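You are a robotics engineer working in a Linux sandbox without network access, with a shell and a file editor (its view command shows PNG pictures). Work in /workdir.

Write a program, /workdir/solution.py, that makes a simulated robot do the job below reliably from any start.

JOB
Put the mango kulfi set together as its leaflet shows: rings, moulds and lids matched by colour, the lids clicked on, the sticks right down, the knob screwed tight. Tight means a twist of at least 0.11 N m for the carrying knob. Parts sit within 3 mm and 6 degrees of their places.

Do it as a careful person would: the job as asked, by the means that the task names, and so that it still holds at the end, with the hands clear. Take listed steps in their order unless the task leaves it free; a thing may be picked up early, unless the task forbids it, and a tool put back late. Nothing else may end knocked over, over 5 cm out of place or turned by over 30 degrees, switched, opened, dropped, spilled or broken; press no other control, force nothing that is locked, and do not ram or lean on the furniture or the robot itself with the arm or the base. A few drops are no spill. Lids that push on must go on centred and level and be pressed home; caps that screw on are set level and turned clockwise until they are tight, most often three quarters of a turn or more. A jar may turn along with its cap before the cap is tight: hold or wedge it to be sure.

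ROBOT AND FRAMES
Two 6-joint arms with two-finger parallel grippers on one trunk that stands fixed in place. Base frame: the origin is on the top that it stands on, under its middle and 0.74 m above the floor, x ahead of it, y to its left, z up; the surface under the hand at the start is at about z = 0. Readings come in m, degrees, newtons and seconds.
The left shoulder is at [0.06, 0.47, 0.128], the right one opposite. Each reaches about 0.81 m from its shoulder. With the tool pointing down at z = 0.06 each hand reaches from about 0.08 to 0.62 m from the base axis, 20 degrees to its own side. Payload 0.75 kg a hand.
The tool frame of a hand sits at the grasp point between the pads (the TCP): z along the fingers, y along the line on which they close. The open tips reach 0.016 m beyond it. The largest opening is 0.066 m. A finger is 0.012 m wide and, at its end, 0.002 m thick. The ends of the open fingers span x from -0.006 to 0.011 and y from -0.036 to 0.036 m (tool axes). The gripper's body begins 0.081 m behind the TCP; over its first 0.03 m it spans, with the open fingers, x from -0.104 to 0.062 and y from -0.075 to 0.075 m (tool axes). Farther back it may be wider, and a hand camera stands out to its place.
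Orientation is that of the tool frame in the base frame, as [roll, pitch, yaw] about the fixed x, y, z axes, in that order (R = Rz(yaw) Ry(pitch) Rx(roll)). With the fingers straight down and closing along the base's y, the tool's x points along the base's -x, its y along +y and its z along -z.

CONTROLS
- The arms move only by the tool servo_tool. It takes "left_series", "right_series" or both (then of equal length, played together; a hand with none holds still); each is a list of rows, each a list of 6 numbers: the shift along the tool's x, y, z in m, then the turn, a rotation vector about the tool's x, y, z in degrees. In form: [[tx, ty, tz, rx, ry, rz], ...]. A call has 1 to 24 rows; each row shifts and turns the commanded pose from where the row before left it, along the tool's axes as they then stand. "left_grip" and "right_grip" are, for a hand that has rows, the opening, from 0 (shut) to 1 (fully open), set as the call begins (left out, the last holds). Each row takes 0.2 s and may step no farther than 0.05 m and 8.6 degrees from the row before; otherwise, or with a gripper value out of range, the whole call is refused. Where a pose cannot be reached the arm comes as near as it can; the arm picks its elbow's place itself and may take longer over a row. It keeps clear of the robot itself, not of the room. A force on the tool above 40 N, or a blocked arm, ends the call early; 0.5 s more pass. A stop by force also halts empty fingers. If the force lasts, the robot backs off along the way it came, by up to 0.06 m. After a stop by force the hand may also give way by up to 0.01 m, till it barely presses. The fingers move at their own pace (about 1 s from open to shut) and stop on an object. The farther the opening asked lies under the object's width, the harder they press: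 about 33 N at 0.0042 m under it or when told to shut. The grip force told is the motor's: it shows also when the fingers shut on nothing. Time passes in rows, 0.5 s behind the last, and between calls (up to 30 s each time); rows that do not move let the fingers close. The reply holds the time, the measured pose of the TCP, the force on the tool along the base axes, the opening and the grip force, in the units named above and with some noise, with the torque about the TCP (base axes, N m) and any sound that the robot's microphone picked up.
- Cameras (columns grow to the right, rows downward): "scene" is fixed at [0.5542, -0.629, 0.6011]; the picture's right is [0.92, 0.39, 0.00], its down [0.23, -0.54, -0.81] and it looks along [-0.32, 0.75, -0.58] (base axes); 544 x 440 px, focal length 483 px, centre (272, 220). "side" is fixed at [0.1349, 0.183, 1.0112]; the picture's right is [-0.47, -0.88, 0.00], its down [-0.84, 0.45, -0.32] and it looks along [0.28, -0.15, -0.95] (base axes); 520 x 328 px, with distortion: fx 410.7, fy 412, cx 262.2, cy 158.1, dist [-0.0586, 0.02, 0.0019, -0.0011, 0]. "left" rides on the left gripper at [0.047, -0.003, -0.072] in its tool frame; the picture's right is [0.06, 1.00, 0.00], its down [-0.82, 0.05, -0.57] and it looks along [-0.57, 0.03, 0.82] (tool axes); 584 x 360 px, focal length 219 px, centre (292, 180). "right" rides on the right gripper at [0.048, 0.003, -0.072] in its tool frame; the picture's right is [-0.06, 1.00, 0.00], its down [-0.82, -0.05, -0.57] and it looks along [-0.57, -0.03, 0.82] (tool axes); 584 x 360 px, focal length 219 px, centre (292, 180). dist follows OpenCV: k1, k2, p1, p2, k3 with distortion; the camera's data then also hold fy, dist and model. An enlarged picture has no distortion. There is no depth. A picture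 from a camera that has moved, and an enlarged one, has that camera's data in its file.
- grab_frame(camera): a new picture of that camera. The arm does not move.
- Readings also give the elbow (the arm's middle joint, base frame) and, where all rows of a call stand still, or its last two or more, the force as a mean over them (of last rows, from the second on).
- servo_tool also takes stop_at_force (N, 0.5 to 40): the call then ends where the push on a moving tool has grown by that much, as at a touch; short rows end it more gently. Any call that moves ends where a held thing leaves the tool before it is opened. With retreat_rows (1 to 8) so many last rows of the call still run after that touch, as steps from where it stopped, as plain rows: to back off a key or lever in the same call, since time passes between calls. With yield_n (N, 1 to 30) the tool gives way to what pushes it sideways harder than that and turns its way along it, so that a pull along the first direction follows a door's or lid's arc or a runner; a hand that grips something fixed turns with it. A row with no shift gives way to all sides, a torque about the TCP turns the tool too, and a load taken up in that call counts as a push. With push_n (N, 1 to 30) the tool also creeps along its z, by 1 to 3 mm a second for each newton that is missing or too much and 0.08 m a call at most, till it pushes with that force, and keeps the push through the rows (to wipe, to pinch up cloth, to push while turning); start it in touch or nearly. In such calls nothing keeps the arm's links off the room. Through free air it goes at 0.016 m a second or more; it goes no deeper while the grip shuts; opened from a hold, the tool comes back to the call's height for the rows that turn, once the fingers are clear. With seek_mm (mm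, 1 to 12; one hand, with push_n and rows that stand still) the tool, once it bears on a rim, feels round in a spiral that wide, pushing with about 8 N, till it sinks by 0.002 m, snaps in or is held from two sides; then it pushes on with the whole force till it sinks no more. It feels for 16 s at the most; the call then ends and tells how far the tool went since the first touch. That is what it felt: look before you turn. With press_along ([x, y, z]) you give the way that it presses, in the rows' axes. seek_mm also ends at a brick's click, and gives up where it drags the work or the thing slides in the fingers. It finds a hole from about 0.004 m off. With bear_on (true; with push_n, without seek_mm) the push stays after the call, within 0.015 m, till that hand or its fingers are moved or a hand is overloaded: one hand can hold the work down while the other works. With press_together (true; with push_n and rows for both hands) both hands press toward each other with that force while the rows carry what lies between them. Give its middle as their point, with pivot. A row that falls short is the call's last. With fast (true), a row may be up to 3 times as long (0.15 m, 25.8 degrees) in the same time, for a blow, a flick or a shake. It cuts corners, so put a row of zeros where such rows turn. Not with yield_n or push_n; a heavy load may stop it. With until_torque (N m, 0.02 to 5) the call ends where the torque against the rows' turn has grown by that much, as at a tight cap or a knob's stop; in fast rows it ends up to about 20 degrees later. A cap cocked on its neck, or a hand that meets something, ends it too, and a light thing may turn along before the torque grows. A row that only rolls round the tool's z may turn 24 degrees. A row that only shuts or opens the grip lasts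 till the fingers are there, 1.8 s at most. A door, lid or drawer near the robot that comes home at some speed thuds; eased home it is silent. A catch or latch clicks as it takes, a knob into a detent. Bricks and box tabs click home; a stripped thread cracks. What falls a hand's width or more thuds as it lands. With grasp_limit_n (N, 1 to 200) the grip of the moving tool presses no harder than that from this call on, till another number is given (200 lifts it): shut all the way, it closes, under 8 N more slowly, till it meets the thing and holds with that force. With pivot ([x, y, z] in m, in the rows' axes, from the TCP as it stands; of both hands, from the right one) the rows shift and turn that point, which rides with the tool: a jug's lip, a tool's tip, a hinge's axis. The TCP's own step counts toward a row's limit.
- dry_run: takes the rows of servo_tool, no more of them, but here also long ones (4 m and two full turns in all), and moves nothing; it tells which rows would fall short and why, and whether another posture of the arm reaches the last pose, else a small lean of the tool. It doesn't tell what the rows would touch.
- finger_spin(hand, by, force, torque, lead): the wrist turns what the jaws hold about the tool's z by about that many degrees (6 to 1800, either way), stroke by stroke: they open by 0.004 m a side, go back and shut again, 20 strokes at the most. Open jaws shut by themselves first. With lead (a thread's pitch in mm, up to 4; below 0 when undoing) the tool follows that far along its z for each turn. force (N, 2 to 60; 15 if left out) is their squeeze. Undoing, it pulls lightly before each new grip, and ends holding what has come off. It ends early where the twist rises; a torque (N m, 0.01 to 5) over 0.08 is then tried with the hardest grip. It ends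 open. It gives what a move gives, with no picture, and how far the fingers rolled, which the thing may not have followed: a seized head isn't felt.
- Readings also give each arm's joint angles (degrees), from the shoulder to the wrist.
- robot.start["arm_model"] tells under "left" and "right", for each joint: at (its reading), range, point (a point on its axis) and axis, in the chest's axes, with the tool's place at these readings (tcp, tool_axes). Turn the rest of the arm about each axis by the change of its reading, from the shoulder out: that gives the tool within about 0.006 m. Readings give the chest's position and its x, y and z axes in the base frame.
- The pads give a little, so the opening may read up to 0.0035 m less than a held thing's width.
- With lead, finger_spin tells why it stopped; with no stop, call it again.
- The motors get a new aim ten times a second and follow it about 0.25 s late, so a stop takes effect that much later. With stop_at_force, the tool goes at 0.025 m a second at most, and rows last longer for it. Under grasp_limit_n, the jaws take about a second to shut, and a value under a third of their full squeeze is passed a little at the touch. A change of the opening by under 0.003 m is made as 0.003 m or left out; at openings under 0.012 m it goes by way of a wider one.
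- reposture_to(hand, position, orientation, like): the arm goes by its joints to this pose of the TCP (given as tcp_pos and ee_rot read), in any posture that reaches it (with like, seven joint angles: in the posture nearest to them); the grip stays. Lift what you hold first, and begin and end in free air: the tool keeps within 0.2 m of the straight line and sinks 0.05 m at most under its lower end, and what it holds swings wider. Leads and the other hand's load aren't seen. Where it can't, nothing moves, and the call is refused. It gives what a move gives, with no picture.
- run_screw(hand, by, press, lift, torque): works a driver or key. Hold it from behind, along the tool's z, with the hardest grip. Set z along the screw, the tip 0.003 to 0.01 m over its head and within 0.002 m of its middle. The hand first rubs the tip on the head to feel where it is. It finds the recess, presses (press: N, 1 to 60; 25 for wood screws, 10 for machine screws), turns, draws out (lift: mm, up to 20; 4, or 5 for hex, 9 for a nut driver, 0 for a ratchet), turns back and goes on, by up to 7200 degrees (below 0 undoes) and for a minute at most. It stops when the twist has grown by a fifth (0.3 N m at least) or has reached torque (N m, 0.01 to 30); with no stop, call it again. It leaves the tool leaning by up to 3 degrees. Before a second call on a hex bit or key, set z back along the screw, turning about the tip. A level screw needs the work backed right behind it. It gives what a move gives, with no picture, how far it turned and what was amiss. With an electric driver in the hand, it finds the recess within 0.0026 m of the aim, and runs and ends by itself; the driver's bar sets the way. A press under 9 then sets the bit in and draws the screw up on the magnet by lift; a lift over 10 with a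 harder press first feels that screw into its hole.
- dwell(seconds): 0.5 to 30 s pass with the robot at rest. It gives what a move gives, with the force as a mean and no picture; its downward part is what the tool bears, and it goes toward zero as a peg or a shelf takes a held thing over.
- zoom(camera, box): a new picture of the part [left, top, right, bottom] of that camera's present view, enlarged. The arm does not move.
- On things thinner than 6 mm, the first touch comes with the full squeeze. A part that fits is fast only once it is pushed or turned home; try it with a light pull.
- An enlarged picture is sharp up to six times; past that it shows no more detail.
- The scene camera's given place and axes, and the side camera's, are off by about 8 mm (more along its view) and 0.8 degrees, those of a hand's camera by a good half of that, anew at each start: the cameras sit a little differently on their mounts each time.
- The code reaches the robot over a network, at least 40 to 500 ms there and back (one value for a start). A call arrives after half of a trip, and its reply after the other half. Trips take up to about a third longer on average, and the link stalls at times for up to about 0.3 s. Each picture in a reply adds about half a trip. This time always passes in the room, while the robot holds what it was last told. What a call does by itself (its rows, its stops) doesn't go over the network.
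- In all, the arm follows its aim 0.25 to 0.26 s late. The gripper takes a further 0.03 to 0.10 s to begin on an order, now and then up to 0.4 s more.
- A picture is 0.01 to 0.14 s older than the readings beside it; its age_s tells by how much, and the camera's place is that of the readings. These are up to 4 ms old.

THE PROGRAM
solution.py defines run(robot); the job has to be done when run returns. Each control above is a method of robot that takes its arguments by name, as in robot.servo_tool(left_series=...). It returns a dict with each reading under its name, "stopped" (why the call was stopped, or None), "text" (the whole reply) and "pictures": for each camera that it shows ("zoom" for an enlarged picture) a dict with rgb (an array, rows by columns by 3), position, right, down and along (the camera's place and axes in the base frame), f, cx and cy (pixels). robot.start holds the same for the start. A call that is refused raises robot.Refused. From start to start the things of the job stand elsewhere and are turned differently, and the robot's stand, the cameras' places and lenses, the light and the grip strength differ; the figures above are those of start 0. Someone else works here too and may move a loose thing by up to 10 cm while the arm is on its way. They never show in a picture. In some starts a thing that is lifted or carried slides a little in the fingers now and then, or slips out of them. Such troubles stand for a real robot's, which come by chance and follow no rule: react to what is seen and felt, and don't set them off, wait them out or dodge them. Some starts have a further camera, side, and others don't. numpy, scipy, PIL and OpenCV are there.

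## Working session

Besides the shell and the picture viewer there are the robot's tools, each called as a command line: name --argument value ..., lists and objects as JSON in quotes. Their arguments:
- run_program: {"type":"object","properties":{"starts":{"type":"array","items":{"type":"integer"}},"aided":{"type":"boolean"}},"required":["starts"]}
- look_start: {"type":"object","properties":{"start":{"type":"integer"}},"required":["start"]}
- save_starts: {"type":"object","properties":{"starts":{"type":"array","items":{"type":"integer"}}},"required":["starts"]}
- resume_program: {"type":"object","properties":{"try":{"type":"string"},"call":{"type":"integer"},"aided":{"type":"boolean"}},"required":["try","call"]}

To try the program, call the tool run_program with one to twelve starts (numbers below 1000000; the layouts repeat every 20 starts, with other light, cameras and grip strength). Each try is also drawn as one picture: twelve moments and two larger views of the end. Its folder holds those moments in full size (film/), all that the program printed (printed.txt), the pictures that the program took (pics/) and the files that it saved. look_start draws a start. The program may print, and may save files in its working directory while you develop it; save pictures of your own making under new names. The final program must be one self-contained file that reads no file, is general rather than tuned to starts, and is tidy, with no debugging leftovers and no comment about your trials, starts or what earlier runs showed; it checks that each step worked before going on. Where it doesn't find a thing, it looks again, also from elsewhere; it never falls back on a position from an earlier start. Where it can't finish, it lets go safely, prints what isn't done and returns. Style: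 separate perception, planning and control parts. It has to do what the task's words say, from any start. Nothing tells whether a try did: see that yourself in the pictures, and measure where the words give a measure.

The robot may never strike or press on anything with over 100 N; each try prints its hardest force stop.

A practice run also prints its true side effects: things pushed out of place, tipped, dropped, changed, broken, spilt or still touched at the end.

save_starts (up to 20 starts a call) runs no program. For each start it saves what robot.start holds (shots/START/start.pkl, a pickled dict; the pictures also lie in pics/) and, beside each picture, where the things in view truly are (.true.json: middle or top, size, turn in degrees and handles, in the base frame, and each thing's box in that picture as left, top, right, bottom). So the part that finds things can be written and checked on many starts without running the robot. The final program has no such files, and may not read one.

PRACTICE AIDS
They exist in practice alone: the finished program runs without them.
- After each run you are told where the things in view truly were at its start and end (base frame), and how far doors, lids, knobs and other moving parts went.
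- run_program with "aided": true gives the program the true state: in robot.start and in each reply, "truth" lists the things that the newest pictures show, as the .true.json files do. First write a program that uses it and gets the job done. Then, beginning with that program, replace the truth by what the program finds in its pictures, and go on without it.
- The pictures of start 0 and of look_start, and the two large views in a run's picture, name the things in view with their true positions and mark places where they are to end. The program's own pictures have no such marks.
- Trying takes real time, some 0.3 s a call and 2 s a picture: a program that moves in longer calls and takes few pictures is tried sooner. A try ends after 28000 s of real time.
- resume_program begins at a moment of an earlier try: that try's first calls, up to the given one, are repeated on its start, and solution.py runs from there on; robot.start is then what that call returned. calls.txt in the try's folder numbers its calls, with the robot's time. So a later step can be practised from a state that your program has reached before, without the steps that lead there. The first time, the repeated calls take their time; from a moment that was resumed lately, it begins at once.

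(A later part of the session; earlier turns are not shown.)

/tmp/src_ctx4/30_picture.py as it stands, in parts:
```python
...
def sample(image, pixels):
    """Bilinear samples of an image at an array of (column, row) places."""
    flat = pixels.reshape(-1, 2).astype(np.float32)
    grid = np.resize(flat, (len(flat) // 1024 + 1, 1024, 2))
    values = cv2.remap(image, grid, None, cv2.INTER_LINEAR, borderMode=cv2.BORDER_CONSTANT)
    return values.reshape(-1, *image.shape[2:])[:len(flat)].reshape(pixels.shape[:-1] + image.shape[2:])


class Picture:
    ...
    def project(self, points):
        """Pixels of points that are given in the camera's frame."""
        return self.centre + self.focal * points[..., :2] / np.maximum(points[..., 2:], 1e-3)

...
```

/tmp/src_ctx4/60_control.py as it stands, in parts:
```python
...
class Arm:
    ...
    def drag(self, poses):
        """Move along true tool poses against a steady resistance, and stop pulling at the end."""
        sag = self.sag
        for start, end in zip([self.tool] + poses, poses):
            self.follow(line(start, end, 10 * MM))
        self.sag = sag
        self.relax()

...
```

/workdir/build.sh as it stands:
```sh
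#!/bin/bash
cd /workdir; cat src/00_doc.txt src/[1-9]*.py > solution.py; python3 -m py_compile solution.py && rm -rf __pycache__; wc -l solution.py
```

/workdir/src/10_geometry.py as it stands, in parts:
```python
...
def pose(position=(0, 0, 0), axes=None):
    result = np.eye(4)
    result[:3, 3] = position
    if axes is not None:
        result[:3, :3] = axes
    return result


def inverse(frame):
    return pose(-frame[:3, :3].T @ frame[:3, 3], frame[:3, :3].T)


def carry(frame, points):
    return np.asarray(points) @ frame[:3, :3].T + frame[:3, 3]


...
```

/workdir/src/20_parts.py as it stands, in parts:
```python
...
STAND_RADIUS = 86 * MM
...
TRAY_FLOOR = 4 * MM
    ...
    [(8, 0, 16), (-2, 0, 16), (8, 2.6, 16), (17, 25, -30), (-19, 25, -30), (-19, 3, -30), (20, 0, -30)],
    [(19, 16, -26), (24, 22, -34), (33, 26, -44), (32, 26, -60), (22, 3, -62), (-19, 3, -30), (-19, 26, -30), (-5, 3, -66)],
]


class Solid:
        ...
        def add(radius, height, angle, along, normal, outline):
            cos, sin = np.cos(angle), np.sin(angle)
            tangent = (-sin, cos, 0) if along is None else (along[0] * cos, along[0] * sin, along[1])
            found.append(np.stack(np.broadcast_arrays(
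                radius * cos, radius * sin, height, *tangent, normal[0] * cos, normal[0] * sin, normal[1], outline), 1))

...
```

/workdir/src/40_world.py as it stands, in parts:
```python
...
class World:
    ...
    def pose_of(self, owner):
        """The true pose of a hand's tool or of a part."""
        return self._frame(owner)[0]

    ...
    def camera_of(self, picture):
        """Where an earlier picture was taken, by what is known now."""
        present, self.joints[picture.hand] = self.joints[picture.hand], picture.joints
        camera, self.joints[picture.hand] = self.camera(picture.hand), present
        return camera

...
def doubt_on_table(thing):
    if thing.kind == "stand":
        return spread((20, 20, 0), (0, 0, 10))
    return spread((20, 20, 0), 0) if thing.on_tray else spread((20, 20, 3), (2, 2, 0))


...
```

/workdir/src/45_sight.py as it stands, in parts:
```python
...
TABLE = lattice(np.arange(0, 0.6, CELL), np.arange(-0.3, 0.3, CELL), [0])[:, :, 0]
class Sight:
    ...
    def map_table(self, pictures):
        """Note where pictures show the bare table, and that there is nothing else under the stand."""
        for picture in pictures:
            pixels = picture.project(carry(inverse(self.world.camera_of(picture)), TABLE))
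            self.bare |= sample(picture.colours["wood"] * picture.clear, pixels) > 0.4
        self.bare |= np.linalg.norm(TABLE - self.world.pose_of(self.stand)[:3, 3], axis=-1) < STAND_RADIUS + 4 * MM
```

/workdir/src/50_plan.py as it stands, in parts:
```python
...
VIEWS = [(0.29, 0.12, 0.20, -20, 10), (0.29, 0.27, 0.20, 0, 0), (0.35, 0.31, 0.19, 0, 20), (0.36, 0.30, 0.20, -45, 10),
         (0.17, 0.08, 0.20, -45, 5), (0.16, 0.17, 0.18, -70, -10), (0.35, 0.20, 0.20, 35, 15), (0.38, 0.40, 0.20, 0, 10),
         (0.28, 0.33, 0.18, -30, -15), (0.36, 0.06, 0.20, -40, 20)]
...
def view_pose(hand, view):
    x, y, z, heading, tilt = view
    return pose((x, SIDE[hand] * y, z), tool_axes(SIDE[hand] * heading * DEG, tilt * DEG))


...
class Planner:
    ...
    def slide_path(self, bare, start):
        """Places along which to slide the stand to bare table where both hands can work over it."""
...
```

```bash
cd /workdir && cat src/45_sight.py src/50_plan.py src/60_control.py
```

```text
# ======================================================================================
# Perception: reading a view
# ======================================================================================

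NEARBY = 40 * MM  # how far off a part may seem while an arm's errors are not yet known
CERTAIN = 0.72  # the share of its visible edges that has to confirm a new find
ASTRAY = 130 * MM  # how far someone may have moved a part
CREEP = spread((0.8, 0.8, 0), (0, 0, 0.8))  # how far the stand may give between two looks
WATCHING = spread(2, 0.5)  # how far off the hand may be that gives a side view
CELL = 2 * MM
TABLE = lattice(np.arange(0, 0.6, CELL), np.arange(-0.3, 0.3, CELL), [0])[:, :, 0]


class Sight:
    """Keeps the world up to date from the pictures of the hands."""

    def __init__(self, world, stand):
        self.world, self.stand = world, stand
        self.bare = np.zeros(TABLE.shape[:2], bool)  # the cells of TABLE that have nothing on them but the stand

    def _place(self, picture, thing, radius, found):
        """Where a picture shows a part: near its last place or, if it has none, anywhere below the hand."""
        world = self.world
        if thing in world.things:
            centre = world.pose_of(thing)[:3, 3]
        else:
            centre, radius = world.pose_of(picture.hand)[:3, 3] * [1, 1, 0], 0.2
        if thing.kind == "stand":
            return world.find_stand(picture, thing, centre, radius)
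        taken = {other: world.pose_of(other) for other in world.things if other is not thing and other.parent is None}
        places = [frame for frame, _ in world.find_upright(picture, thing, centre, radius, 5)
                  if all(np.linalg.norm(frame[:2, 3] - spot[:2, 3]) > max(other.radius, 20 * MM)
                         for other, spot in {**taken, **found}.items())]
        if thing.kind == "stick":
            places.sort(key=lambda frame: np.linalg.norm(frame[:3, 3] - centre))
        return places[0] if places else None

    def search(self, picture, things, radius=NEARBY):
        """Look for standing parts afresh; returns those that the picture confirms."""
        world, found = self.world, {}
        world.begin(picture)
        for thing in things:
            frame = self._place(picture, thing, radius, found)
            if frame is not None:
                found[thing] = frame
        for thing in found:
            thing.on_tray &= radius == NEARBY or thing.kind == "stick"  # what has been moved may stand beside its tray
        fresh = [thing for thing in found if thing not in world.things]
        for thing in fresh:
            world.put(thing, None, found[thing], doubt_on_table(thing))
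        prior = world.belief.copy()
        for thing, frame in found.items():
            world.shift(thing, frame)
        matches = world.track([picture], list(found), fingers=True, reaches=(6, 5, 3, 2, 2))
        matches = [match for match in matches if match.support > CERTAIN or match.thing is None]
        seen = {match.thing for match in matches} - {None}
        for thing in found.keys() - seen:
            world.belief.mean[prior.slots[thing]] = prior[thing]
            if thing in fresh:
                world.forget(thing)
        world.fuse(matches, prior)
        return seen

    def _refit_held(self, pictures, thing):
        """Start a held part from the pose that the pictures bear out best, if that is worth the shift to it."""
        world, doubt, ends = self.world, doubt_in_hand(thing), np.outer([0, thing.height], UP)
        last = world.pose_of(thing)
        trials = [world.try_out(pictures, thing, last, doubt)]
        if trials[0][0].mean() < 0.8:
            trials += [world.try_out(pictures, thing, frame, doubt)
                       for picture in pictures for frame in world.find_held(picture, thing, 5)]
        merits = [(confirmed - 0.6).sum() / len(trials[0][0])
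                  - 6 * np.linalg.norm(carry(frame - last, ends), axis=1).mean() for confirmed, frame in trials]
        world.put(thing, thing.parent, trials[np.argmax(merits)][1], doubt, thing.pivot)

    def follow(self, pictures, slid=None):
        """Refit all parts, and a held one that may have slid last; returns those that the first picture confirms."""
        world = self.world
        for picture, slop in zip(pictures, (ARM_DOUBT["slop"], WATCHING)):
            world.begin(picture, slop)
        world.belief.blur(self.stand, CREEP)
        matches = world.track(pictures, [thing for thing in world.things if thing is not slid], fingers=True)
        if slid:
            self._refit_held(pictures, slid)
            matches += world.track(pictures, [slid])
        seen = {match.thing for match in matches if match.picture is pictures[0]} - {None}
        gone = [thing for thing, (_, rows) in world.visible_edges(pictures[0]).items()
                if thing not in seen and thing.parent is None and len(rows) > 40]
        return seen | self.search(pictures[0], gone, ASTRAY) if gone else seen

    def map_table(self, pictures):
        """Note where pictures show the bare table, and that there is nothing else under the stand."""
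        for picture in pictures:
            pixels = picture.project(carry(inverse(self.world.camera_of(picture)), TABLE))
            self.bare |= sample(picture.colours["wood"] * picture.clear, pixels) > 0.4
        self.bare |= np.linalg.norm(TABLE - self.world.pose_of(self.stand)[:3, 3], axis=-1) < STAND_RADIUS + 4 * MM


# ======================================================================================
# Planning
# ======================================================================================

HOVER = 12 * MM  # how far over its place a part is held for a last look
REACH = 0.965  # the share of an arm's span that is used
COMFORT = {"left": 0.46, "right": 0.50}  # how far from its shoulder an arm works well over the stand
GRIP_HEIGHT = {"stand": 88 * MM, "mould": 78 * MM, "lid": 9 * MM, "stick": 108 * MM, "knob": 78 * MM}
GRIP_WIDTH = {"stand": 7.5 * MM, "mould": 35.5 * MM, "lid": 44.5 * MM, "stick": 6 * MM, "knob": 31.4 * MM}
ASTRIDE = 24 * MM  # the opening at which the fingers pass a lid's boss
SQUEEZE = {"mould": 18}  # N, for parts that give in a full grip
GRIP_TILT = {"stand": 20 * DEG, "mould": 12 * DEG, "lid": 18 * DEG, "stick": 22 * DEG, "knob": 0.0}
SPARE_TILT = 9 * DEG  # how far a part may turn in the fingers and still be brought over its place

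# Viewpoints over the left half of the table: x, y, z, heading and tilt. The right hand mirrors them.
# All are so far from the shoulder that the upper arm does not lean back towards the wall.
VIEWS = [(0.29, 0.12, 0.20, -20, 10), (0.29, 0.27, 0.20, 0, 0), (0.35, 0.31, 0.19, 0, 20), (0.36, 0.30, 0.20, -45, 10),
         (0.17, 0.08, 0.20, -45, 5), (0.16, 0.17, 0.18, -70, -10), (0.35, 0.20, 0.20, 35, 15), (0.38, 0.40, 0.20, 0, 10),
         (0.28, 0.33, 0.18, -30, -15), (0.36, 0.06, 0.20, -40, 20)]
PARK = (0.31, 0.35, 0.24, -20, 0)


def tool_axes(heading, tilt):
    """Fingers down, leaning by `tilt` towards `heading`, and closing across it."""
    return rotation(heading * UP) @ rotation([0, -tilt, 0]) @ np.diag([-1.0, 1.0, -1.0])


def heading_of(tool):
    return bearing(tool[:3, 1]) - np.pi / 2


def view_pose(hand, view):
    x, y, z, heading, tilt = view
    return pose((x, SIDE[hand] * y, z), tool_axes(SIDE[hand] * heading * DEG, tilt * DEG))


def watch_pose(hand, point):
    """A pose from which a hand sees, from the side, what the other one does over a point."""
    aside = np.sqrt(max(0.25 ** 2 - (0.40 - point[0]) ** 2, 0.12 ** 2))
    place = np.array([0.40, point[1] + SIDE[hand] * aside, 0.21])
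    return pose(place, tool_axes(bearing(point - place), 25 * DEG))


def line(start, end, step=30 * MM):
    """Poses from one to another, eased in and out."""
    way = gap(end, start)
    count = int(1.5 * max(np.linalg.norm(way[:3]) / step, np.linalg.norm(way[3:]) / (6 * DEG))) + 2
    return [between(start, end, share * share * (3 - 2 * share)) for share in np.arange(1, count + 1) / count]


def gripper_points(opening):
    """Points all over the fingers and the underside of the gripper's body, in the tool frame."""
    tips, knees = np.array(FINGER_HULLS[0][:3]), np.array(FINGER_HULLS[0][3:])
    finger = np.vstack([tip + share * (knees - tip) for tip in tips for share in (0, 0.3, 0.6, 1)] + FINGER_HULLS[1:])
    body = lattice(np.linspace(-104, 62, 12), np.linspace(-75, 75, 11), [-81]).reshape(-1, 3)
    return np.vstack([finger_points(finger, opening, 1), finger_points(finger, opening, -1), body * MM,
                      [(47 * MM, 0, -62 * MM)]])


class OutOfReach(Trouble):
    """An arm is too short."""


class Planner:
    """Chooses tool poses and paths that the arms can reach and that keep clear of the parts."""

    def __init__(self, world):
        self.world = world

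    def outward(self, hand, point):
        return bearing(point - self.world.chains[hand].shoulder)

    def reaches(self, hand, tool):
        chain = self.world.chains[hand]
        return np.linalg.norm(carry(tool, -chain.hand_length * UP) - chain.shoulder) < REACH * chain.span

    def leaned(self, hand, tool):
        """A pose, leaned away from the shoulder as far as it takes to reach it."""
        lean = rotation(polar(0.5 * DEG, self.outward(hand, tool[:3, 3]) - np.pi / 2))
        for _ in range(100):
            if self.reaches(hand, tool):
                return tool
            tool = pose(tool[:3, 3], lean @ tool[:3, :3])
        raise OutOfReach(f"the {hand} hand cannot reach {tool[:3, 3].round(2)}")

    def clearance(self, points, ignoring=()):
        """The least distance from some points to the parts that no hand holds."""
        least = 1.0
        for thing in self.world.things:
            if thing not in ignoring and thing.parent not in HANDS:
                offsets = points - self.world.pose_of(thing)[:3, 3]
                least = min(least, np.maximum(np.hypot(offsets[:, 0], offsets[:, 1]) - thing.radius,
                                              offsets[:, 2] - thing.height).min())
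        return least

    def outline(self, hand, opening):
        """Points all over a gripper and what it holds, in the tool frame."""
        points = [gripper_points(opening)]
        for thing in self.world.things:
            if thing.parent == hand:
                shell = [polar(radius, angle) + height * UP for radius, height in thing.body[0].profile
                         for angle in np.arange(8) * np.pi / 4]
                points.append(carry(inverse(self.world.pose_of(hand)) @ self.world.pose_of(thing), shell))
        return np.vstack(points)

    def route(self, hand, goal, opening):
        """Poses that lead up, across at a clear height and down to a goal."""
        start, outline = self.world.pose_of(hand), self.outline(hand, opening)
        for height in max(start[2, 3], goal[2, 3]) + np.arange(20) * 10 * MM:
            first, last = (raised(tool, height - tool[2, 3]) for tool in (start, goal))
            across = line(first, last, 15 * MM)
            if self.clearance(np.vstack([carry(tool, outline) for tool in across])) > 15 * MM:
                break
        legs = [(start, first), (first, last), (last, goal)]
        poses = [tool for leg in legs if np.linalg.norm(gap(*leg)) > 1 * MM for tool in line(*leg)]
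        return [self.leaned(hand, tool) for tool in poses or [goal]]

    def _best(self, hand, options, opening, rise, ignoring):
        """Of tool poses with their costs, the best that can be reached at that height and `rise` above."""
        points = gripper_points(opening)
        rated = [(cost + max(0.0, 15 - self.clearance(carry(tool, points), ignoring) / MM), tool)
                 for cost, tool in options if self.reaches(hand, tool) and self.reaches(hand, raised(tool, rise))]
        if not rated:
            raise OutOfReach(f"the {hand} hand has no way to reach {options[0][1][:3, 3].round(2)}")
        return min(rated, key=lambda option: option[0])[1]

    def gripping(self, thing, frame, heading, tilt):
        """The tool pose that grips a part which stands at a frame; the knob goes on the tool's own axis."""
        return pose(carry(frame, GRIP_HEIGHT[thing.kind] * UP), tool_axes(heading, tilt)) \
            @ pose(-PAD * [thing.kind != "knob", 1, 1])

    def least_tilt(self, hand, thing):
        """How far the hand has to lean on a part to bring it over its place."""
        if thing.host is None:
            return GRIP_TILT[thing.kind]
        over = pose(carry(self.world.pose_of(thing.host), thing.home) + (DEPTH[thing.kind] + HOVER + 10 * MM) * UP)
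        for tilt in GRIP_TILT[thing.kind] + np.arange(1 if thing.kind == "knob" else 4) * 5 * DEG:
            if self.reaches(hand, self.gripping(thing, over, self.outward(hand, over[:3, 3]), tilt - SPARE_TILT)):
                return tilt
        raise OutOfReach(f"the {hand} hand cannot reach the place of the {thing.name}")

    def grasp(self, hand, thing, opening, rise):
        """The tool pose at which to take a standing part."""
        frame, tilt = self.world.pose_of(thing), self.least_tilt(hand, thing)
        heading = self.outward(hand, frame[:3, 3])
        options = [(abs(turn) / 20 + more / 2, self.gripping(thing, frame, heading + turn * DEG, tilt + more * DEG))
                   for turn in range(-75, 76, 15) for more in (0, 5, 10, 15, 20)]
        return self._best(hand, options, opening, rise, [thing])

    def holding(self, hand, thing, point, like):
        """The tool pose, turned as little as may be from another, that holds a part upright at a point."""
        held = inverse(self.world.pose_of(hand)) @ self.world.pose_of(thing)
        axes = swing(like[:3, :3] @ held[:3, 2], UP) @ like[:3, :3]
        return pose(point - axes @ held[:3, 3], axes)

    def placing(self, hand, thing, point, opening, rise):
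        """The best tool pose that holds a part upright at a point of its host."""
        best = 30 if thing.kind == "stick" else 0  # so the two hands see a stick from different sides
        options = [(abs(turn - best) / 10, self.holding(hand, thing, point, pose(axes=tool_axes(
            self.outward(hand, point) + turn * DEG, GRIP_TILT[thing.kind])))) for turn in range(-45, 46, 15)]
        ignoring = [other for other in self.world.things if other.kind == "stand" or thing.host in (other, other.parent)]
        return self._best(hand, options, opening, rise, ignoring)

    def pressing(self, hand, lid):
        """The tool pose at which the fingertips bear on a lid, to either side of its boss."""
        top = carry(self.world.pose_of(lid), LID_TOP * UP)
        options = [(abs(turn) / 10 + tilt / 5, pose(top, tool_axes(self.outward(hand, top) + turn * DEG, tilt * DEG))
                    @ pose(-FINGERTIP)) for turn in range(-45, 46, 15) for tilt in range(10, 36, 5)]
        return self._best(hand, options, ASTRIDE, 30 * MM, [lid, lid.host, lid.host.host])

    def slide_path(self, bare, start):
        """Places along which to slide the stand to bare table where both hands can work over it."""
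        room = ndimage.distance_transform_edt(~ndimage.binary_opening(~bare, iterations=2)) * CELL
        lack = np.maximum(STAND_RADIUS + 15 * MM - room, 0)
        cost = 5 * lack + 2 * np.maximum(0.18 - TABLE[..., 0], 0)
        for hand, limit in COMFORT.items():
            cost += np.maximum(np.linalg.norm((TABLE - self.world.chains[hand].shoulder)[..., :2], axis=-1) - limit, 0)
        spot = TABLE[np.unravel_index(cost.argmin(), cost.shape)]
        path = []
        for share in np.arange(1, 8) / 8:
            place = start + share * (spot - start)
            row = abs(TABLE[:, 0, 0] - place[0]).argmin()
            path.append(TABLE[row, (5 * lack[row] + abs(TABLE[row, :, 1] - place[1])).argmin()])
        return path + [spot]


# ======================================================================================
# Control
# ======================================================================================

PLAY = np.array([0.08, 0.63, 0.38, 0.0, 0.1, 0.0]) * DEG  # how far a moving joint trails its command
STIFFNESS = np.array([125.0, 430.0, 350.0, 60.0, 120.0, 10.0])  # N m per radian
FULL_OPENING = 66 * MM


class Stopped(Trouble):
    """The robot ended a move early."""


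class Arm:
    """Moves one hand to true poses, making up for the lag of its soft joints."""

    def __init__(self, robot, world, hand):
        self.robot, self.world, self.hand, self.chain = robot, world, hand, world.chains[hand]
        self._read(robot.start)
        self.aim = read_pose(robot.start, hand)  # the commanded pose
        self.sag = np.zeros(6)  # the middle of the band within which each joint trails
        self.way = np.zeros(6)  # the direction in which each joint last moved
        self.clicked = False  # set whenever a snap is heard

    def _read(self, reply):
        self.reply = reply
        angles = np.array(reply[f"{self.hand}_joint angles"])[Chain.JOINTS] * DEG
        self.world.joints[self.hand] = self.chain.solve(read_pose(reply, self.hand), angles)
        self.world.openings[self.hand] = self.opening

    @property
    def joints(self):
        return self.world.joints[self.hand]

    @property
    def tool(self):
        return self.world.pose_of(self.hand)

    @property
    def opening(self):
        return self.reply[f"{self.hand}_opening"]

    @property
    def force(self):
        return np.array(self.reply.get(f"{self.hand}_mean force", self.reply[f"{self.hand}_contact_force"]))

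    def picture(self):
        shot = self.robot.grab_frame(camera=self.hand)["pictures"][self.hand]
        return Picture(shot, self.hand, self.joints, self.opening)

    def _servo(self, rows, **options):
        try:
            self._read(self.robot.servo_tool(**{f"{self.hand}_series": rows}, **options))
        except self.robot.Refused as refusal:
            self.aim = read_pose(self.reply, self.hand)
            raise Trouble(f"a move was refused: {refusal}")
        self.clicked |= any(row.startswith("heard") and "snap" in row for row in self.reply["text"].splitlines())
        if self.reply["stopped"]:
            self.aim, self.way = read_pose(self.reply, self.hand), np.zeros(6)
            raise Stopped(self.reply["stopped"])

    def _command(self, targets, least_rows=1, rest=0, **options):
        """Lead the commanded pose through some joint targets."""
        rows = []
        for target in targets:
            start, end = self.aim, self.chain.forward(target)
            way = gap(end, start)
            count = max(least_rows, int(max(np.linalg.norm(way[:3]) / 0.048, np.linalg.norm(way[3:]) / (8.3 * DEG))) + 1)
            for share in np.arange(1, count + 1) / count:
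                ahead = between(start, end, share)
                step, self.aim = inverse(self.aim) @ ahead, ahead
                rows.append([*step[:3, 3].tolist(), *(rotvec(step[:3, :3]) / DEG).tolist()])
        rows += [[0.0] * 6] * rest
        for first in range(0, len(rows), 24):
            self._servo(rows[first:first + 24], **options)

    def follow(self, poses, learn=0.5, **options):
        """Move along true tool poses, and learn a share of the sag that the end of the move shows."""
        targets, resting = [], self.joints
        for goal in poses:
            wanted = self.world.joints_for(self.hand, goal, resting)
            moves = abs(wanted - resting) > 0.08 * DEG
            self.way, resting = np.where(moves, np.sign(wanted - resting), self.way), np.where(moves, wanted, resting)
            targets.append(resting + self.sag + self.way * PLAY)
        self._command(targets, 2 if len(poses) == 1 else 1, **options)
        self.sag = self.sag + learn * (resting - self.joints)

    def feel(self, goal, newtons):
        """Go straight to a pose, or till the hand meets something; tells whether it got there."""
        try:
            self.follow(line(self.tool, goal, 6 * MM), learn=0, stop_at_force=newtons)
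        except Stopped:
            return False
        return True

    def miss(self, goal, point=PAD):
        """By how much a point that rides with the tool misses where a tool pose would have it."""
        return carry(goal, point) - carry(self.tool, point)

    def settle(self, goal, point=PAD, sideways=1 * MM, upright=2 * MM):
        """Nudge the hand till a point that rides with the tool is where a pose would have it."""
        for attempt in range(8):
            miss = self.miss(goal, point) / (1 + 0.1 * attempt)
            if np.hypot(*miss[:2]) < sideways and abs(miss[2]) < upright:
                return
            self.follow([goal], learn=0.3)

    def press(self, newtons):
        """Bring the push on what the hand touches towards a force straight down."""
        lead = self.chain.jacobian(self.joints)[:3].T @ (self.force - newtons * UP) / STIFFNESS
        self._command([self.chain.solve(self.aim, self.joints) + lead], least_rows=4, rest=3)

    def relax(self):
        """Stay in place and stop pushing."""
        self.way = np.zeros(6)
        self._command([self.joints + self.sag], least_rows=3)

    def drag(self, poses):
        """Move along true tool poses against a steady resistance, and stop pulling at the end."""
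        sag = self.sag
        for start, end in zip([self.tool] + poses, poses):
            self.follow(line(start, end, 10 * MM))
        self.sag = sag
        self.relax()

    def roll(self, angle, step=24 * DEG, **options):
        """Roll the last joint to an angle; towards smaller ones the hand turns clockwise, seen from above."""
        turn = self.chain.solve(self.aim, self.joints)[5] - angle
        count = int(abs(turn) / step) + 1
        rows = [[0.0] * 5 + [float(turn / count / DEG)]] * count + [[0.0] * 6] * 2
        self.aim = self.aim @ pose(axes=rotation(turn * UP))
        for first in range(0, len(rows), 24):
            self._servo(rows[first:first + 24], **options)

    def twist(self, torque):
        """Roll on clockwise in small steps till the resting hand twists with a torque; tells whether it does."""
        for _ in range(25):
            lack = torque - self.reply[f"{self.hand}_ft_torque"][2]
            if lack < 0:
                return True
            self.roll(self.chain.solve(self.aim, self.joints)[5] - np.clip(lack / STIFFNESS[5], 0.7 * DEG, 2 * DEG))
        return False

    def grip(self, opening, squeeze=200):
        self._servo([[0.0] * 6], grasp_limit_n=squeeze, **{f"{self.hand}_grip": min(1.0, opening / FULL_OPENING)})
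```

```bash
cd /workdir && cat src/70_skills.py src/80_job.py
```

```text
# ======================================================================================
# Skills: what the hands do, checked by sight and touch
# ======================================================================================

POISE = 4 * MM  # how far over the mouth of its place a part is lined up
STROKE = 150 * DEG  # how far the wrist rolls to either side when it turns the knob
LIGHT = 7  # N; a squeeze that runs the knob down without rocking the stand
TWIST = 0.2  # N m; well over what makes the knob tight, and well under what turns the stand


class Skills:
    """The single actions of the job. Each raises Trouble where it has not worked."""

    def __init__(self, robot):
        self.world, self.stand = World(robot.start), Thing("stand", "steel")
        self.sight, self.planner = Sight(self.world, self.stand), Planner(self.world)
        self.arms = {hand: Arm(robot, self.world, hand) for hand in HANDS}
        self.busy = None  # the hand that has the table to itself
        self.taken = None  # where the part that is held stood, and how it lay in the hand at first
        for hand, arm in self.arms.items():
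            self.world.find_fingers(Picture(robot.start["pictures"][hand], hand, arm.joints, arm.opening))

    # ---- moving and looking

    def load(self, arm):
        return next((thing for thing in self.world.things if thing.parent == arm.hand), None)

    def travel(self, arm, goal):
        arm.follow(self.planner.route(arm.hand, goal, arm.opening))

    def station(self, arm, goal):
        """Have an idle hand stand at about a pose."""
        if np.linalg.norm(arm.miss(goal)) > 15 * MM:
            self.travel(arm, goal)

    def park(self, hand):
        self.station(self.arms[hand], view_pose(hand, PARK))

    def use(self, hand):
        """The arm for the next moves; the other one gets out of its way."""
        if self.busy != hand:
            self.park(other_hand(hand))
            self.busy = hand
        return self.arms[hand]

    def watch(self, arm, slid=None):
        """Refit the parts from a hand's picture and the other hand's side view; returns those in the former."""
        other = self.arms[other_hand(arm.hand)]
        self.station(other, watch_pose(other.hand, self.world.pose_of(self.stand)[:3, 3]))
        return self.sight.follow([arm.picture(), other.picture()], slid)

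    def survey(self, hand, things):
        """Look over one half of the table till the parts are found and the arm's errors are known."""
        arm, pictures = self.use(hand), []
        for view in VIEWS:
            self.travel(arm, view_pose(hand, view))
            pictures.append(arm.picture())
            self.sight.search(pictures[-1], things)
            missing = [thing.name for thing in things if thing not in self.world.things]
            if len(pictures) >= 6 and not missing:
                return self.sight.map_table(pictures)
        raise Trouble(f"not found: {', '.join(missing)}")

    def find(self, arm, thing):
        """Look for a part that is not where it was, from the viewpoints that are nearest to that place first."""
        last = self.world.pose_of(thing)[:2, 3]
        self.park(other_hand(arm.hand))
        if thing is not self.stand:
            self.world.forget(thing)
        for view in sorted((view_pose(arm.hand, view) for view in VIEWS), key=lambda v: np.linalg.norm(v[:2, 3] - last)):
            self.travel(arm, view)
            if self.sight.search(arm.picture(), [thing], ASTRAY):
                return
        if thing is not self.stand:
            self.note_seated(thing)  # the one spot that is left, and where the next look goes
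        raise Trouble(f"the {thing.name} is nowhere to be seen")

    def inspect(self, arm, thing):
        """Refit a part that the hand has just let go, from more than one place if need be."""
        start = arm.tool
        for turn in (0, 30, -30):
            if turn:
                self.travel(arm, pose(start[:3, 3] + 15 * MM * UP, rotation(turn * DEG * UP) @ start[:3, :3]))
            if thing in self.watch(arm):
                return
        raise Trouble(f"the {thing.name} is not where it was put")

    # ---- taking

    def holds_well(self, arm, thing):
        return -4.5 * MM < arm.opening - GRIP_WIDTH[thing.kind] < 1 * MM

    def check_grip(self, arm, thing):
        if not self.holds_well(arm, thing):
            raise Trouble(f"the {thing.name} is not held as it should be")

    def approach(self, arm, thing, opening):
        """Get over a part and see it there; returns the tool pose at which to grip it."""
        world = self.world
        rise = thing.height - GRIP_HEIGHT[thing.kind] + 20 * MM
        for _ in range(6):
            before = world.pose_of(thing)
            self.travel(arm, raised(self.planner.grasp(arm.hand, thing, opening, rise), rise))
            world.belief.blur(thing, doubt_on_table(thing) / 10)
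            seen = self.sight.follow([arm.picture()])
            if thing not in seen:
                self.find(arm, self.stand if thing.in_set and not any(other.in_set for other in seen) else thing)
            elif np.linalg.norm(gap(before, world.pose_of(thing))[:3]) < 8 * MM:
                grasp = self.planner.grasp(arm.hand, thing, opening, rise)
                arm.follow(line(arm.tool, raised(grasp, rise - 8 * MM)))
                return grasp
        raise Trouble(f"the {thing.name} cannot be made out")

    def grip(self, arm, thing):
        """Close the fingers on a standing part; a little higher, if they close on a mould's collar."""
        opening = GRIP_WIDTH[thing.kind] + 15 * MM
        grasp = self.approach(arm, thing, opening)
        arm.grip(opening)
        arm.follow(line(arm.tool, grasp, 6 * MM), stop_at_force=15)
        for _ in range(3):
            arm.settle(grasp, sideways=1.5 * MM, upright=1.2 * MM)
            arm.grip(0, SQUEEZE.get(thing.kind, 200))
            if self.holds_well(arm, thing):
                return
            grasp = raised(grasp, 2.2 * MM - arm.miss(grasp)[2])
            arm.grip(opening)
        raise Trouble(f"the {thing.name} cannot be gripped")

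    def pick_up(self, arm, thing):
        self.grip(arm, thing)
        frame, tool, pivot = self.world.pose_of(thing), arm.tool, GRIP_HEIGHT[thing.kind]
        middle = carry(tool, carry(inverse(tool) @ frame, pivot * UP) * [1, 0, 1])
        axes = swing(UP, frame[:3, 2]) @ rotation(heading_of(tool) * UP)
        self.world.put(thing, arm.hand, pose(middle, axes) @ pose(-pivot * UP), HELD, pivot)
        self.taken, thing.on_tray = (frame, thing.seat), False
        arm.follow(line(arm.tool, raised(arm.tool, 40 * MM), 10 * MM))
        self.check_grip(arm, thing)

    def put_back(self, arm, thing):
        """Set a held part down where it was taken from."""
        frame, seat = self.taken
        goal = self.planner.holding(arm.hand, thing, frame[:3, 3], frame @ inverse(seat))
        self.travel(arm, raised(goal, 35 * MM))
        arm.settle(raised(goal, 35 * MM), (inverse(goal) @ frame)[:3, 3])
        arm.feel(raised(goal, -1 * MM), 10)
        self.world.put(thing, None, frame, doubt_on_table(thing))
        self.withdraw(arm)

    def slide_stand(self, arm):
        """Slide the stand, by its stud, to where both hands reach over it."""
        world = self.world
        self.park(other_hand(arm.hand))
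        self.grip(arm, self.stand)
        self.sight.map_table([])
        frame, start = world.pose_of(self.stand), arm.tool
        try:
            arm.drag([pose(place - frame[:3, 3]) @ start for place in self.planner.slide_path(self.sight.bare, frame[:3, 3])])
        finally:
            moved = pose((arm.tool - start)[:3, 3] * [1, 1, 0]) @ frame
            world.put(self.stand, None, moved, doubt_on_table(self.stand))
        self.withdraw(arm, 70 * MM)
        if not self.sight.search(arm.picture(), [self.stand]):
            self.find(arm, self.stand)

    # ---- placing

    def home_of(self, thing, height=0.0):
        """A point over a part's place, plumb with the mouth that the part has to enter."""
        depth = DEPTH[thing.kind]
        return carry(self.world.pose_of(thing.host), thing.home + depth * UP) + (height - depth) * UP

    def offset(self, thing):
        """How far a part is from its place: sideways, upwards and in tilt."""
        frame = self.world.pose_of(thing)
        miss = carry(frame, thing.height / 2 * UP) - carry(self.world.pose_of(thing.host), thing.home + thing.height / 2 * UP)
        return np.hypot(*miss[:2]), miss[2], tilt_of(frame)

    def note_seated(self, thing, height=None):
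        """Take it that a part is at a height over its place; by default, where it first comes to rest."""
        world, host = self.world, thing.host
        if host.kind == "mould":
            world.put(host, self.stand, world.pose_of(self.stand) @ pose(host.home), HANGING, DEPTH["mould"])
        height = RESTING.get(thing.kind, 0.0) if height is None else height
        world.put(thing, host, world.pose_of(host) @ pose(thing.home + height * UP), SEATED, thing.height / 2)

    def see_held(self, arm, thing):
        """Refit a held part and the set under it; tells whether the set is where it was."""
        self.check_grip(arm, thing)
        seen = self.watch(arm, thing)
        if thing not in seen:
            raise Trouble(f"the {thing.name} cannot be made out in the fingers")
        return any(other.in_set for other in seen)

    def aim(self, arm, thing):
        """Hold a part over its place, and see how the two lie to each other."""
        planner, height = self.planner, DEPTH[thing.kind] + HOVER
        for _ in range(6):
            hover = raised(planner.placing(arm.hand, thing, self.home_of(thing), arm.opening, height), height)
            self.travel(arm, hover)
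            if not self.see_held(arm, thing):
                self.find(arm, self.stand)
                continue
            change = gap(planner.holding(arm.hand, thing, self.home_of(thing, height), hover), hover)
            if np.linalg.norm(change[:3]) < 6 * MM and np.linalg.norm(change[3:]) < 3 * DEG:
                return
        raise Trouble(f"the {thing.name} cannot be brought over its place")

    def sits_right(self, thing, slack=3 * MM, over=0.0):
        sideways, height, tilt = self.offset(thing)
        return max(sideways, height - RESTING.get(thing.kind, 0.0) - over) < slack and tilt < 5 * DEG

    def check_seat(self, thing, *limits):
        if not self.sits_right(thing, *limits):
            raise Trouble(f"the {thing.name} does not sit right")

    def holding_at(self, arm, thing, height):
        return self.planner.holding(arm.hand, thing, self.home_of(thing, height), arm.tool)

    def poise(self, arm, thing):
        """Hold a part just over the mouth of its place."""
        above = self.holding_at(arm, thing, DEPTH[thing.kind] + POISE)
        arm.follow(line(arm.tool, above, 4 * MM))
        arm.settle(above, (inverse(arm.tool) @ self.world.pose_of(thing))[:3, 3])

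    def sink(self, arm, thing):
        """Lower a part that is in the mouth of its place till it comes to rest."""
        arm.feel(self.holding_at(arm, thing, RESTING.get(thing.kind, 0.0) - 1 * MM), 12)
        self.check_grip(arm, thing)
        arm.press(8)

    def lower(self, arm, thing):
        self.poise(arm, thing)
        self.sink(arm, thing)
        self.see_held(arm, thing)
        self.check_seat(thing, 5 * MM)

    def thread(self, arm, stick):
        """Bring a stick's tip into the hole of its lid, see that it is in, and push it right down."""
        self.world.belief.blur(stick.host, CREEP)
        for _ in range(4):
            self.poise(arm, stick)
            self.see_held(arm, stick)
            if np.hypot(*(self.world.pose_of(stick)[:2, 3] - self.home_of(stick)[:2])) < 1.3 * MM:
                break
        entered = DEPTH["stick"] - 20 * MM
        arm.feel(self.holding_at(arm, stick, entered), 12)
        self.see_held(arm, stick)
        self.check_seat(stick, 5 * MM, entered)
        self.sink(arm, stick)

    def withdraw(self, arm, height=45 * MM):
        """Let go and take the hand straight up."""
        arm.relax()
        arm.grip(arm.opening + 14 * MM)
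        arm.follow(line(arm.tool, raised(arm.tool, height), 12 * MM))
        arm.grip(FULL_OPENING)

    def place(self, arm, thing):
        """Bring a part to its place, from wherever it now is, and see that it sits there."""
        if thing.in_set:
            self.approach(arm, thing, FULL_OPENING)
            if self.sits_right(thing):
                return
        if self.load(arm) is not thing:
            self.pick_up(arm, thing)
        arm.clicked = False
        self.aim(arm, thing)
        (self.thread if thing.kind == "stick" else self.lower)(arm, thing)
        self.note_seated(thing)
        self.withdraw(arm)
        self.inspect(arm, thing)
        self.check_seat(thing)

    def press_home(self, arm, lid):
        """Press a lid that rests on its mould, harder and harder, till it has clicked down."""
        self.travel(arm, raised(self.planner.pressing(arm.hand, lid), 25 * MM))
        self.note_seated(lid)
        self.inspect(arm, lid)
        touch = self.planner.pressing(arm.hand, lid)
        arm.grip(ASTRIDE)
        arm.follow(line(arm.tool, raised(touch, 9 * MM), 6 * MM))
        arm.settle(raised(touch, 9 * MM), FINGERTIP, sideways=1.5 * MM)
        arm.feel(raised(touch, -1 * MM), 10)
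        with suppress(Stopped):
            for newtons in (8, 15, 22, 28, 32, 35, 35):
                arm.press(newtons)
                if arm.clicked and newtons > 20:
                    break
        self.note_seated(lid, 0.0)
        self.withdraw(arm, 30 * MM)
        self.inspect(arm, lid)
        if self.offset(lid)[1] > (2.5 if arm.clicked else 0.9) * MM:
            raise Trouble(f"the {lid.name} has not clicked on")

    # ---- screwing

    def stroke(self, arm, knob, firm, push):
        """Grip the knob, turn it as far as it or the wrist goes, let go and look; tells whether it was tight already."""
        world, height = self.world, self.offset(knob)[1]
        arm.roll(STROKE)
        grasp = self.planner.gripping(knob, world.pose_of(knob), heading_of(arm.tool), 0)
        if np.linalg.norm(arm.miss(grasp)) > 5 * MM:
            arm.follow(line(arm.tool, grasp, 6 * MM), stop_at_force=15)
        arm.settle(grasp, PAD * [0, 1, 1])
        arm.grip(0, 200 if firm else LIGHT)
        self.check_grip(arm, knob)
        if push:
            arm.press(5)
        angle, start, tight = arm.joints[5], arm.tool, False
        try:
            arm.roll(-STROKE, 6 * DEG if firm else 24 * DEG, until_torque=0.85 * TWIST)
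            arm.relax()
        except Stopped as stop:
            if "torque" not in str(stop):
                raise
            tight = firm and height < THREAD / 2 and arm.twist(TWIST)
        turn = angle - arm.joints[5]
        arm.grip(FULL_OPENING)
        world.put(self.stand, None, pose(gap(arm.tool, start)[:3] * [0.7, 0.7, 0]) @ world.pose_of(self.stand),
                  spread((3, 3, 0), (0, 0, 4)))
        self.note_seated(knob, max(height - PITCH * turn / (2 * np.pi), 0))
        self.inspect(arm, knob)
        return tight and turn < 45 * DEG

    def tighten(self, arm, knob):
        """Turn the knob, which rests on the stud, till a fresh firm grip finds it tight."""
        self.approach(arm, knob, FULL_OPENING)
        height, stuck = self.offset(knob)[1], False
        for _ in range(18):
            tight = self.stroke(arm, knob, firm=height < 1.3 * PITCH or stuck, push=height > THREAD - PITCH / 2)
            before, height = height, self.offset(knob)[1]
            if tight and height < 2 * PITCH:
                return self.withdraw(arm, 50 * MM)
            stuck = before - height < PITCH / 5
        raise Trouble("the knob does not get tight")

    # ---- after trouble

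    def back_off(self, arm, let_go):
        """Get clear. A part that is still held is put back if it is held badly, or is of a kind to let go."""
        world, thing = self.world, self.load(arm)
        if thing and arm.opening > 0.4 * GRIP_WIDTH[thing.kind]:
            arm.relax()
            arm.follow(line(arm.tool, raised(arm.tool, 30 * MM), 10 * MM))
            if thing.kind in let_go or not self.holds_well(arm, thing):
                return self.put_back(arm, thing)
            return world.put(thing, arm.hand, arm.tool @ self.taken[1], HELD, thing.pivot)
        if thing and self.offset(thing)[0] < 10 * MM:
            self.note_seated(thing)
        elif thing:
            world.put(thing, None, pose(world.pose_of(thing)[:3, 3] * [1, 1, 0] + TRAY_FLOOR * UP), doubt_on_table(thing))
        self.withdraw(arm)


# ======================================================================================
# The job
# ======================================================================================

WORKER = {"mould": "left", "lid": "right", "stick": "right", "knob": "left"}
STANDING = ("mould", "lid", "knob")  # the parts that can be set down to be taken afresh
ATTEMPTS = 8


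class Job:
    """The leaflet's steps in their order, each tried till it has worked."""

    def __init__(self, robot):
        self.skills = Skills(robot)
        self.world, self.stand = self.skills.world, self.skills.stand
        self.moulds = [Thing("mould", colour, self.stand) for colour in RING_COLOURS]
        self.lids = [Thing("lid", mould.colour, mould) for mould in self.moulds]
        self.sticks = [Thing("stick", "bamboo") for _ in self.moulds]
        self.knob = Thing("knob", "black", self.stand)
        self.parts, self.done = self.moulds + self.lids + self.sticks + [self.knob], []

    def place_of(self, thing):
        return self.world.pose_of(thing)[:3, 3]

    def persist(self, action, *arguments):
        """Try an action till it works, getting clear after each trouble and now and then starting afresh."""
        skills, trouble = self.skills, None
        for attempt in range(ATTEMPTS):
            try:
                if trouble:
                    skills.back_off(skills.arms[skills.busy], let_go=() if attempt % 3 else STANDING)
                if isinstance(trouble, OutOfReach):
                    self.bring_stand()
                return action(*arguments)
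            except Trouble as error:
                print(f"Trouble: {error}.")
                trouble = error
        raise trouble

    def survey(self, hand):
        self.skills.survey(hand, [self.stand] + [thing for thing in self.parts if WORKER[thing.kind] == hand])

    def bring_stand(self):
        """Have the nearer free hand slide the stand to where both can work over it."""
        skills = self.skills
        free = [hand for hand, arm in skills.arms.items() if not skills.load(arm)]
        skills.slide_stand(skills.use(min(free, key=lambda hand: np.linalg.norm(
            self.place_of(self.stand) - self.world.chains[hand].shoulder))))

    def install(self, thing):
        arm = self.skills.use(WORKER[thing.kind])
        self.skills.place(arm, thing)
        if thing.kind == "lid":
            self.skills.press_home(arm, thing)
        if thing.kind == "knob":
            self.skills.tighten(arm, thing)

    def fit(self, thing):
        self.persist(self.install, thing)
        self.done.append(thing)

    def farthest(self, things):
        """Of some parts, the one whose place is farthest from the arm, which has to reach over the others."""
        return max(things, key=lambda thing: np.linalg.norm(
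            self.skills.home_of(thing) - self.world.chains[WORKER[thing.kind]].shoulder))

    def fit_next(self, things):
        self.fit(self.farthest([thing for thing in things if thing not in self.done]))

    def fit_next_stick(self):
        stick = max((stick for stick in self.sticks if stick not in self.done), key=lambda s: self.place_of(s)[1])
        taken = [thing.host for thing in self.done if thing.kind == "stick"]
        stick.host = self.farthest([lid for lid in self.lids if lid not in taken])
        self.fit(stick)

    def steps(self):
        return [partial(self.persist, self.survey, hand) for hand in HANDS] + [partial(self.persist, self.bring_stand)] \
            + [partial(self.fit_next, self.moulds)] * 5 + [partial(self.fit_next, self.lids)] * 5 \
            + [self.fit_next_stick] * 5 + [partial(self.fit, self.knob)]

    def finish(self):
        """Leave the hands empty and clear, and tell how the job stands."""
        skills, missing = self.skills, [thing.name for thing in self.parts if thing not in self.done]
        for arm in sorted(skills.arms.values(), key=lambda arm: arm.hand != skills.busy):
            with suppress(Trouble):
                if missing:
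                    skills.back_off(arm, let_go=WORKER)
            with suppress(Trouble):
                skills.park(arm.hand)
        print(f"Not done: {', '.join(missing)}." if missing else "The set is put together.")


def run(robot):
    job = Job(robot)
    try:
        for step in job.steps():
            step()
    except Trouble as trouble:
        print(f"Giving up: {trouble}.")
    finally:
        job.finish()
```

```bash
cd /workdir && cat dev/ed.py && cp -r src /tmp/src_030 && python3 - <<'EOF'
import re
def sub(path, old, new):
    s=open(path).read()
    assert s.count(old)==1, (path, old, s.count(old))
    open(path,'w').write(s.replace(old,new))
sub('src/20_parts.py', """    [(19, 16, -26), (24, 22, -34), (33, 26, -44), (32, 26, -60), (22, 3, -62), (-19, 3, -30), (-19, 26, -30), (-5, 3, -66)],
""", """    [(19, 16, -26), (24, 22, -34), (33, 26, -44), (32, 26, -60), (22, 3, -62), (-19, 3, -30), (-19, 26, -30),
     (-5, 3, -66)],
""")
sub('src/50_plan.py', """VIEWS = [(0.29, 0.12, 0.20, -20, 10), (0.29, 0.27, 0.20, 0, 0), (0.35, 0.31, 0.19, 0, 20), (0.36, 0.30, 0.20, -45, 10),
         (0.17, 0.08, 0.20, -45, 5), (0.16, 0.17, 0.18, -70, -10), (0.35, 0.20, 0.20, 35, 15), (0.38, 0.40, 0.20, 0, 10),
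         (0.28, 0.33, 0.18, -30, -15), (0.36, 0.06, 0.20, -40, 20)]
""", """VIEWS = [(0.29, 0.12, 0.20, -20, 10), (0.29, 0.27, 0.20, 0, 0), (0.35, 0.31, 0.19, 0, 20),
         (0.36, 0.30, 0.20, -45, 10), (0.17, 0.08, 0.20, -45, 5), (0.16, 0.17, 0.18, -70, -10),
         (0.35, 0.20, 0.20, 35, 15), (0.38, 0.40, 0.20, 0, 10), (0.28, 0.33, 0.18, -30, -15),
         (0.36, 0.06, 0.20, -40, 20)]
""")
sub('src/50_plan.py', """        ignoring = [other for other in self.world.things if other.kind == "stand" or thing.host in (other, other.parent)]
""", """        ignoring = [other for other in self.world.things
                    if other.kind == "stand" or thing.host in (other, other.parent)]
""")
sub('src/60_control.py', """            way = gap(end, start)
            count = max(least_rows, int(max(np.linalg.norm(way[:3]) / 0.048, np.linalg.norm(way[3:]) / (8.3 * DEG))) + 1)
""", """            shift, turn = np.linalg.norm(gap(end, start).reshape(2, 3), axis=1)
            count = max(least_rows, int(max(shift / 0.048, turn / (8.3 * DEG))) + 1)
""")
sub('src/70_skills.py', """        for view in sorted((view_pose(arm.hand, view) for view in VIEWS), key=lambda v: np.linalg.norm(v[:2, 3] - last)):
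""", """        views = [view_pose(arm.hand, view) for view in VIEWS]
        for view in sorted(views, key=lambda view: np.linalg.norm(view[:2, 3] - last)):
""")
sub('src/70_skills.py', """        self.sight.map_table([])
        frame, start = world.pose_of(self.stand), arm.tool
        try:
            arm.drag([pose(place - frame[:3, 3]) @ start for place in self.planner.slide_path(self.sight.bare, frame[:3, 3])])
""", """        frame, start = world.pose_of(self.stand), arm.tool
        path = self.planner.slide_path(self.sight.free_table(), frame[:3, 3])
        try:
            arm.drag([pose(place - frame[:3, 3]) @ start for place in path])
""")
sub('src/45_sight.py', """        \"\"\"Note where pictures show the bare table, and that there is nothing else under the stand.\"\"\"
        for picture in pictures:
            pixels = picture.project(carry(inverse(self.world.camera_of(picture)), TABLE))
            self.bare |= sample(picture.colours["wood"] * picture.clear, pixels) > 0.4
        self.bare |= np.linalg.norm(TABLE - self.world.pose_of(self.stand)[:3, 3], axis=-1) < STAND_RADIUS + 4 * MM
""", """        \"\"\"Note where pictures show the bare table.\"\"\"
        for picture in pictures:
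            pixels = picture.project(carry(inverse(self.world.camera_of(picture)), TABLE))
            self.bare |= sample(picture.colours["wood"] * picture.clear, pixels) > 0.4
        self.bare = self.free_table()

    def free_table(self):
        \"\"\"The cells of TABLE that have nothing on them but the stand.\"\"\"
        distance = np.linalg.norm(TABLE - self.world.pose_of(self.stand)[:3, 3], axis=-1)
        return self.bare | (distance < STAND_RADIUS + 4 * MM)
""")
sub('src/45_sight.py', """        self.bare = np.zeros(TABLE.shape[:2], bool)  # the cells of TABLE that have nothing on them but the stand
""", """        self.bare = np.zeros(TABLE.shape[:2], bool)
""")
sub('src/70_skills.py', """        frame = self.world.pose_of(thing)
        miss = carry(frame, thing.height / 2 * UP) - carry(self.world.pose_of(thing.host), thing.home + thing.height / 2 * UP)
""", """        frame, middle = self.world.pose_of(thing), thing.height / 2 * UP
        miss = carry(frame, middle) - carry(self.world.pose_of(thing.host), thing.home + middle)
""")
sub('src/70_skills.py', """        \"\"\"Grip the knob, turn it as far as it or the wrist goes, let go and look; tells whether it was tight already.\"\"\"
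""", """        \"\"\"Grip the knob, turn it as far as it goes, let go and look; tells whether it was tight already.\"\"\"
""")
sub('src/70_skills.py', """            world.put(thing, None, pose(world.pose_of(thing)[:3, 3] * [1, 1, 0] + TRAY_FLOOR * UP), doubt_on_table(thing))
""", """            below = world.pose_of(thing)[:3, 3] * [1, 1, 0] + TRAY_FLOOR * UP
            world.put(thing, None, pose(below), doubt_on_table(thing))
""")
sub('src/80_job.py', """        return [partial(self.persist, self.survey, hand) for hand in HANDS] + [partial(self.persist, self.bring_stand)] \\
            + [partial(self.fit_next, self.moulds)] * 5 + [partial(self.fit_next, self.lids)] * 5 \\
            + [self.fit_next_stick] * 5 + [partial(self.fit, self.knob)]
""", """        return [*(partial(self.persist, self.survey, hand) for hand in HANDS),
                partial(self.persist, self.bring_stand),
                *(partial(self.fit_next, self.moulds) for _ in self.moulds),
                *(partial(self.fit_next, self.lids) for _ in self.lids),
                *(self.fit_next_stick for _ in self.sticks),
                partial(self.fit, self.knob)]
""")
open('src/00_doc.txt','w').write('''"""Puts the mango kulfi set together: moulds into their rings, lids on, sticks in, knob screwed tight.

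The arms' readings are some millimetres and degrees off, so the hands' cameras keep one joint estimate of the
arms' errors and of every part's pose, by fitting the parts' outlines to the edges in their pictures. The stand
is first slid to where both hands reach over it. The left hand then fits the moulds and the knob, and the right
hand the lids and the sticks; whichever hand is idle watches from the side.
"""
''')
EOF
awk 'length>120 {print FILENAME": "FNR": "length}' src/*; ./build.sh; python3 - <<'EOF'
import ast,re,collections
s=open('/workdir/solution.py').read()
t=ast.parse(s)
names=collections.Counter(re.findall(r'[A-Za-z_][A-Za-z_0-9]*',s))
for n in ast.walk(t):
    if isinstance(n,(ast.FunctionDef,ast.ClassDef)) and names[n.name]<2: print('unused def',n.name)
for n in t.body:
    if isinstance(n,ast.Assign):
        for tg in n.targets:
            if isinstance(tg,ast.Name) and names[tg.id]<2: print('unused const',tg.id)
# attributes stored but not loaded
st=collections.Counter(); ld=collections.Counter()
for n in ast.walk(t):
    if isinstance(n,ast.Attribute):
        (st if isinstance(n.ctx,ast.Store) else ld)[n.attr]+=1
print([a for a in st if not ld[a]])
# local variables unused
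for f in ast.walk(t):
    if isinstance(f,ast.FunctionDef):
        S=set(); L=set()
        for n in ast.walk(f):
            if isinstance(n,ast.Name): (S if isinstance(n.ctx,ast.Store) else L).add(n.id)
        S|={a.arg for a in f.args.args}
        u=S-L-{'_','self'}
        if u: print(f.name,u)
EOF
```

```text
def sub(path, old, new, count=1):
    s=open(path).read()
    assert old in s, (path, old)
    open(path,'w').write(s.replace(old,new,count))
def between(path, a, b, new):
    s=open(path).read(); i=s.index(a); j=s.index(b,i) if b else len(s)
    open(path,'w').write(s[:i]+new+s[j:])
1673 solution.py
unused def wrapped
unused def run
unused def __getitem__
unused const RING_TOP
['limits']
```

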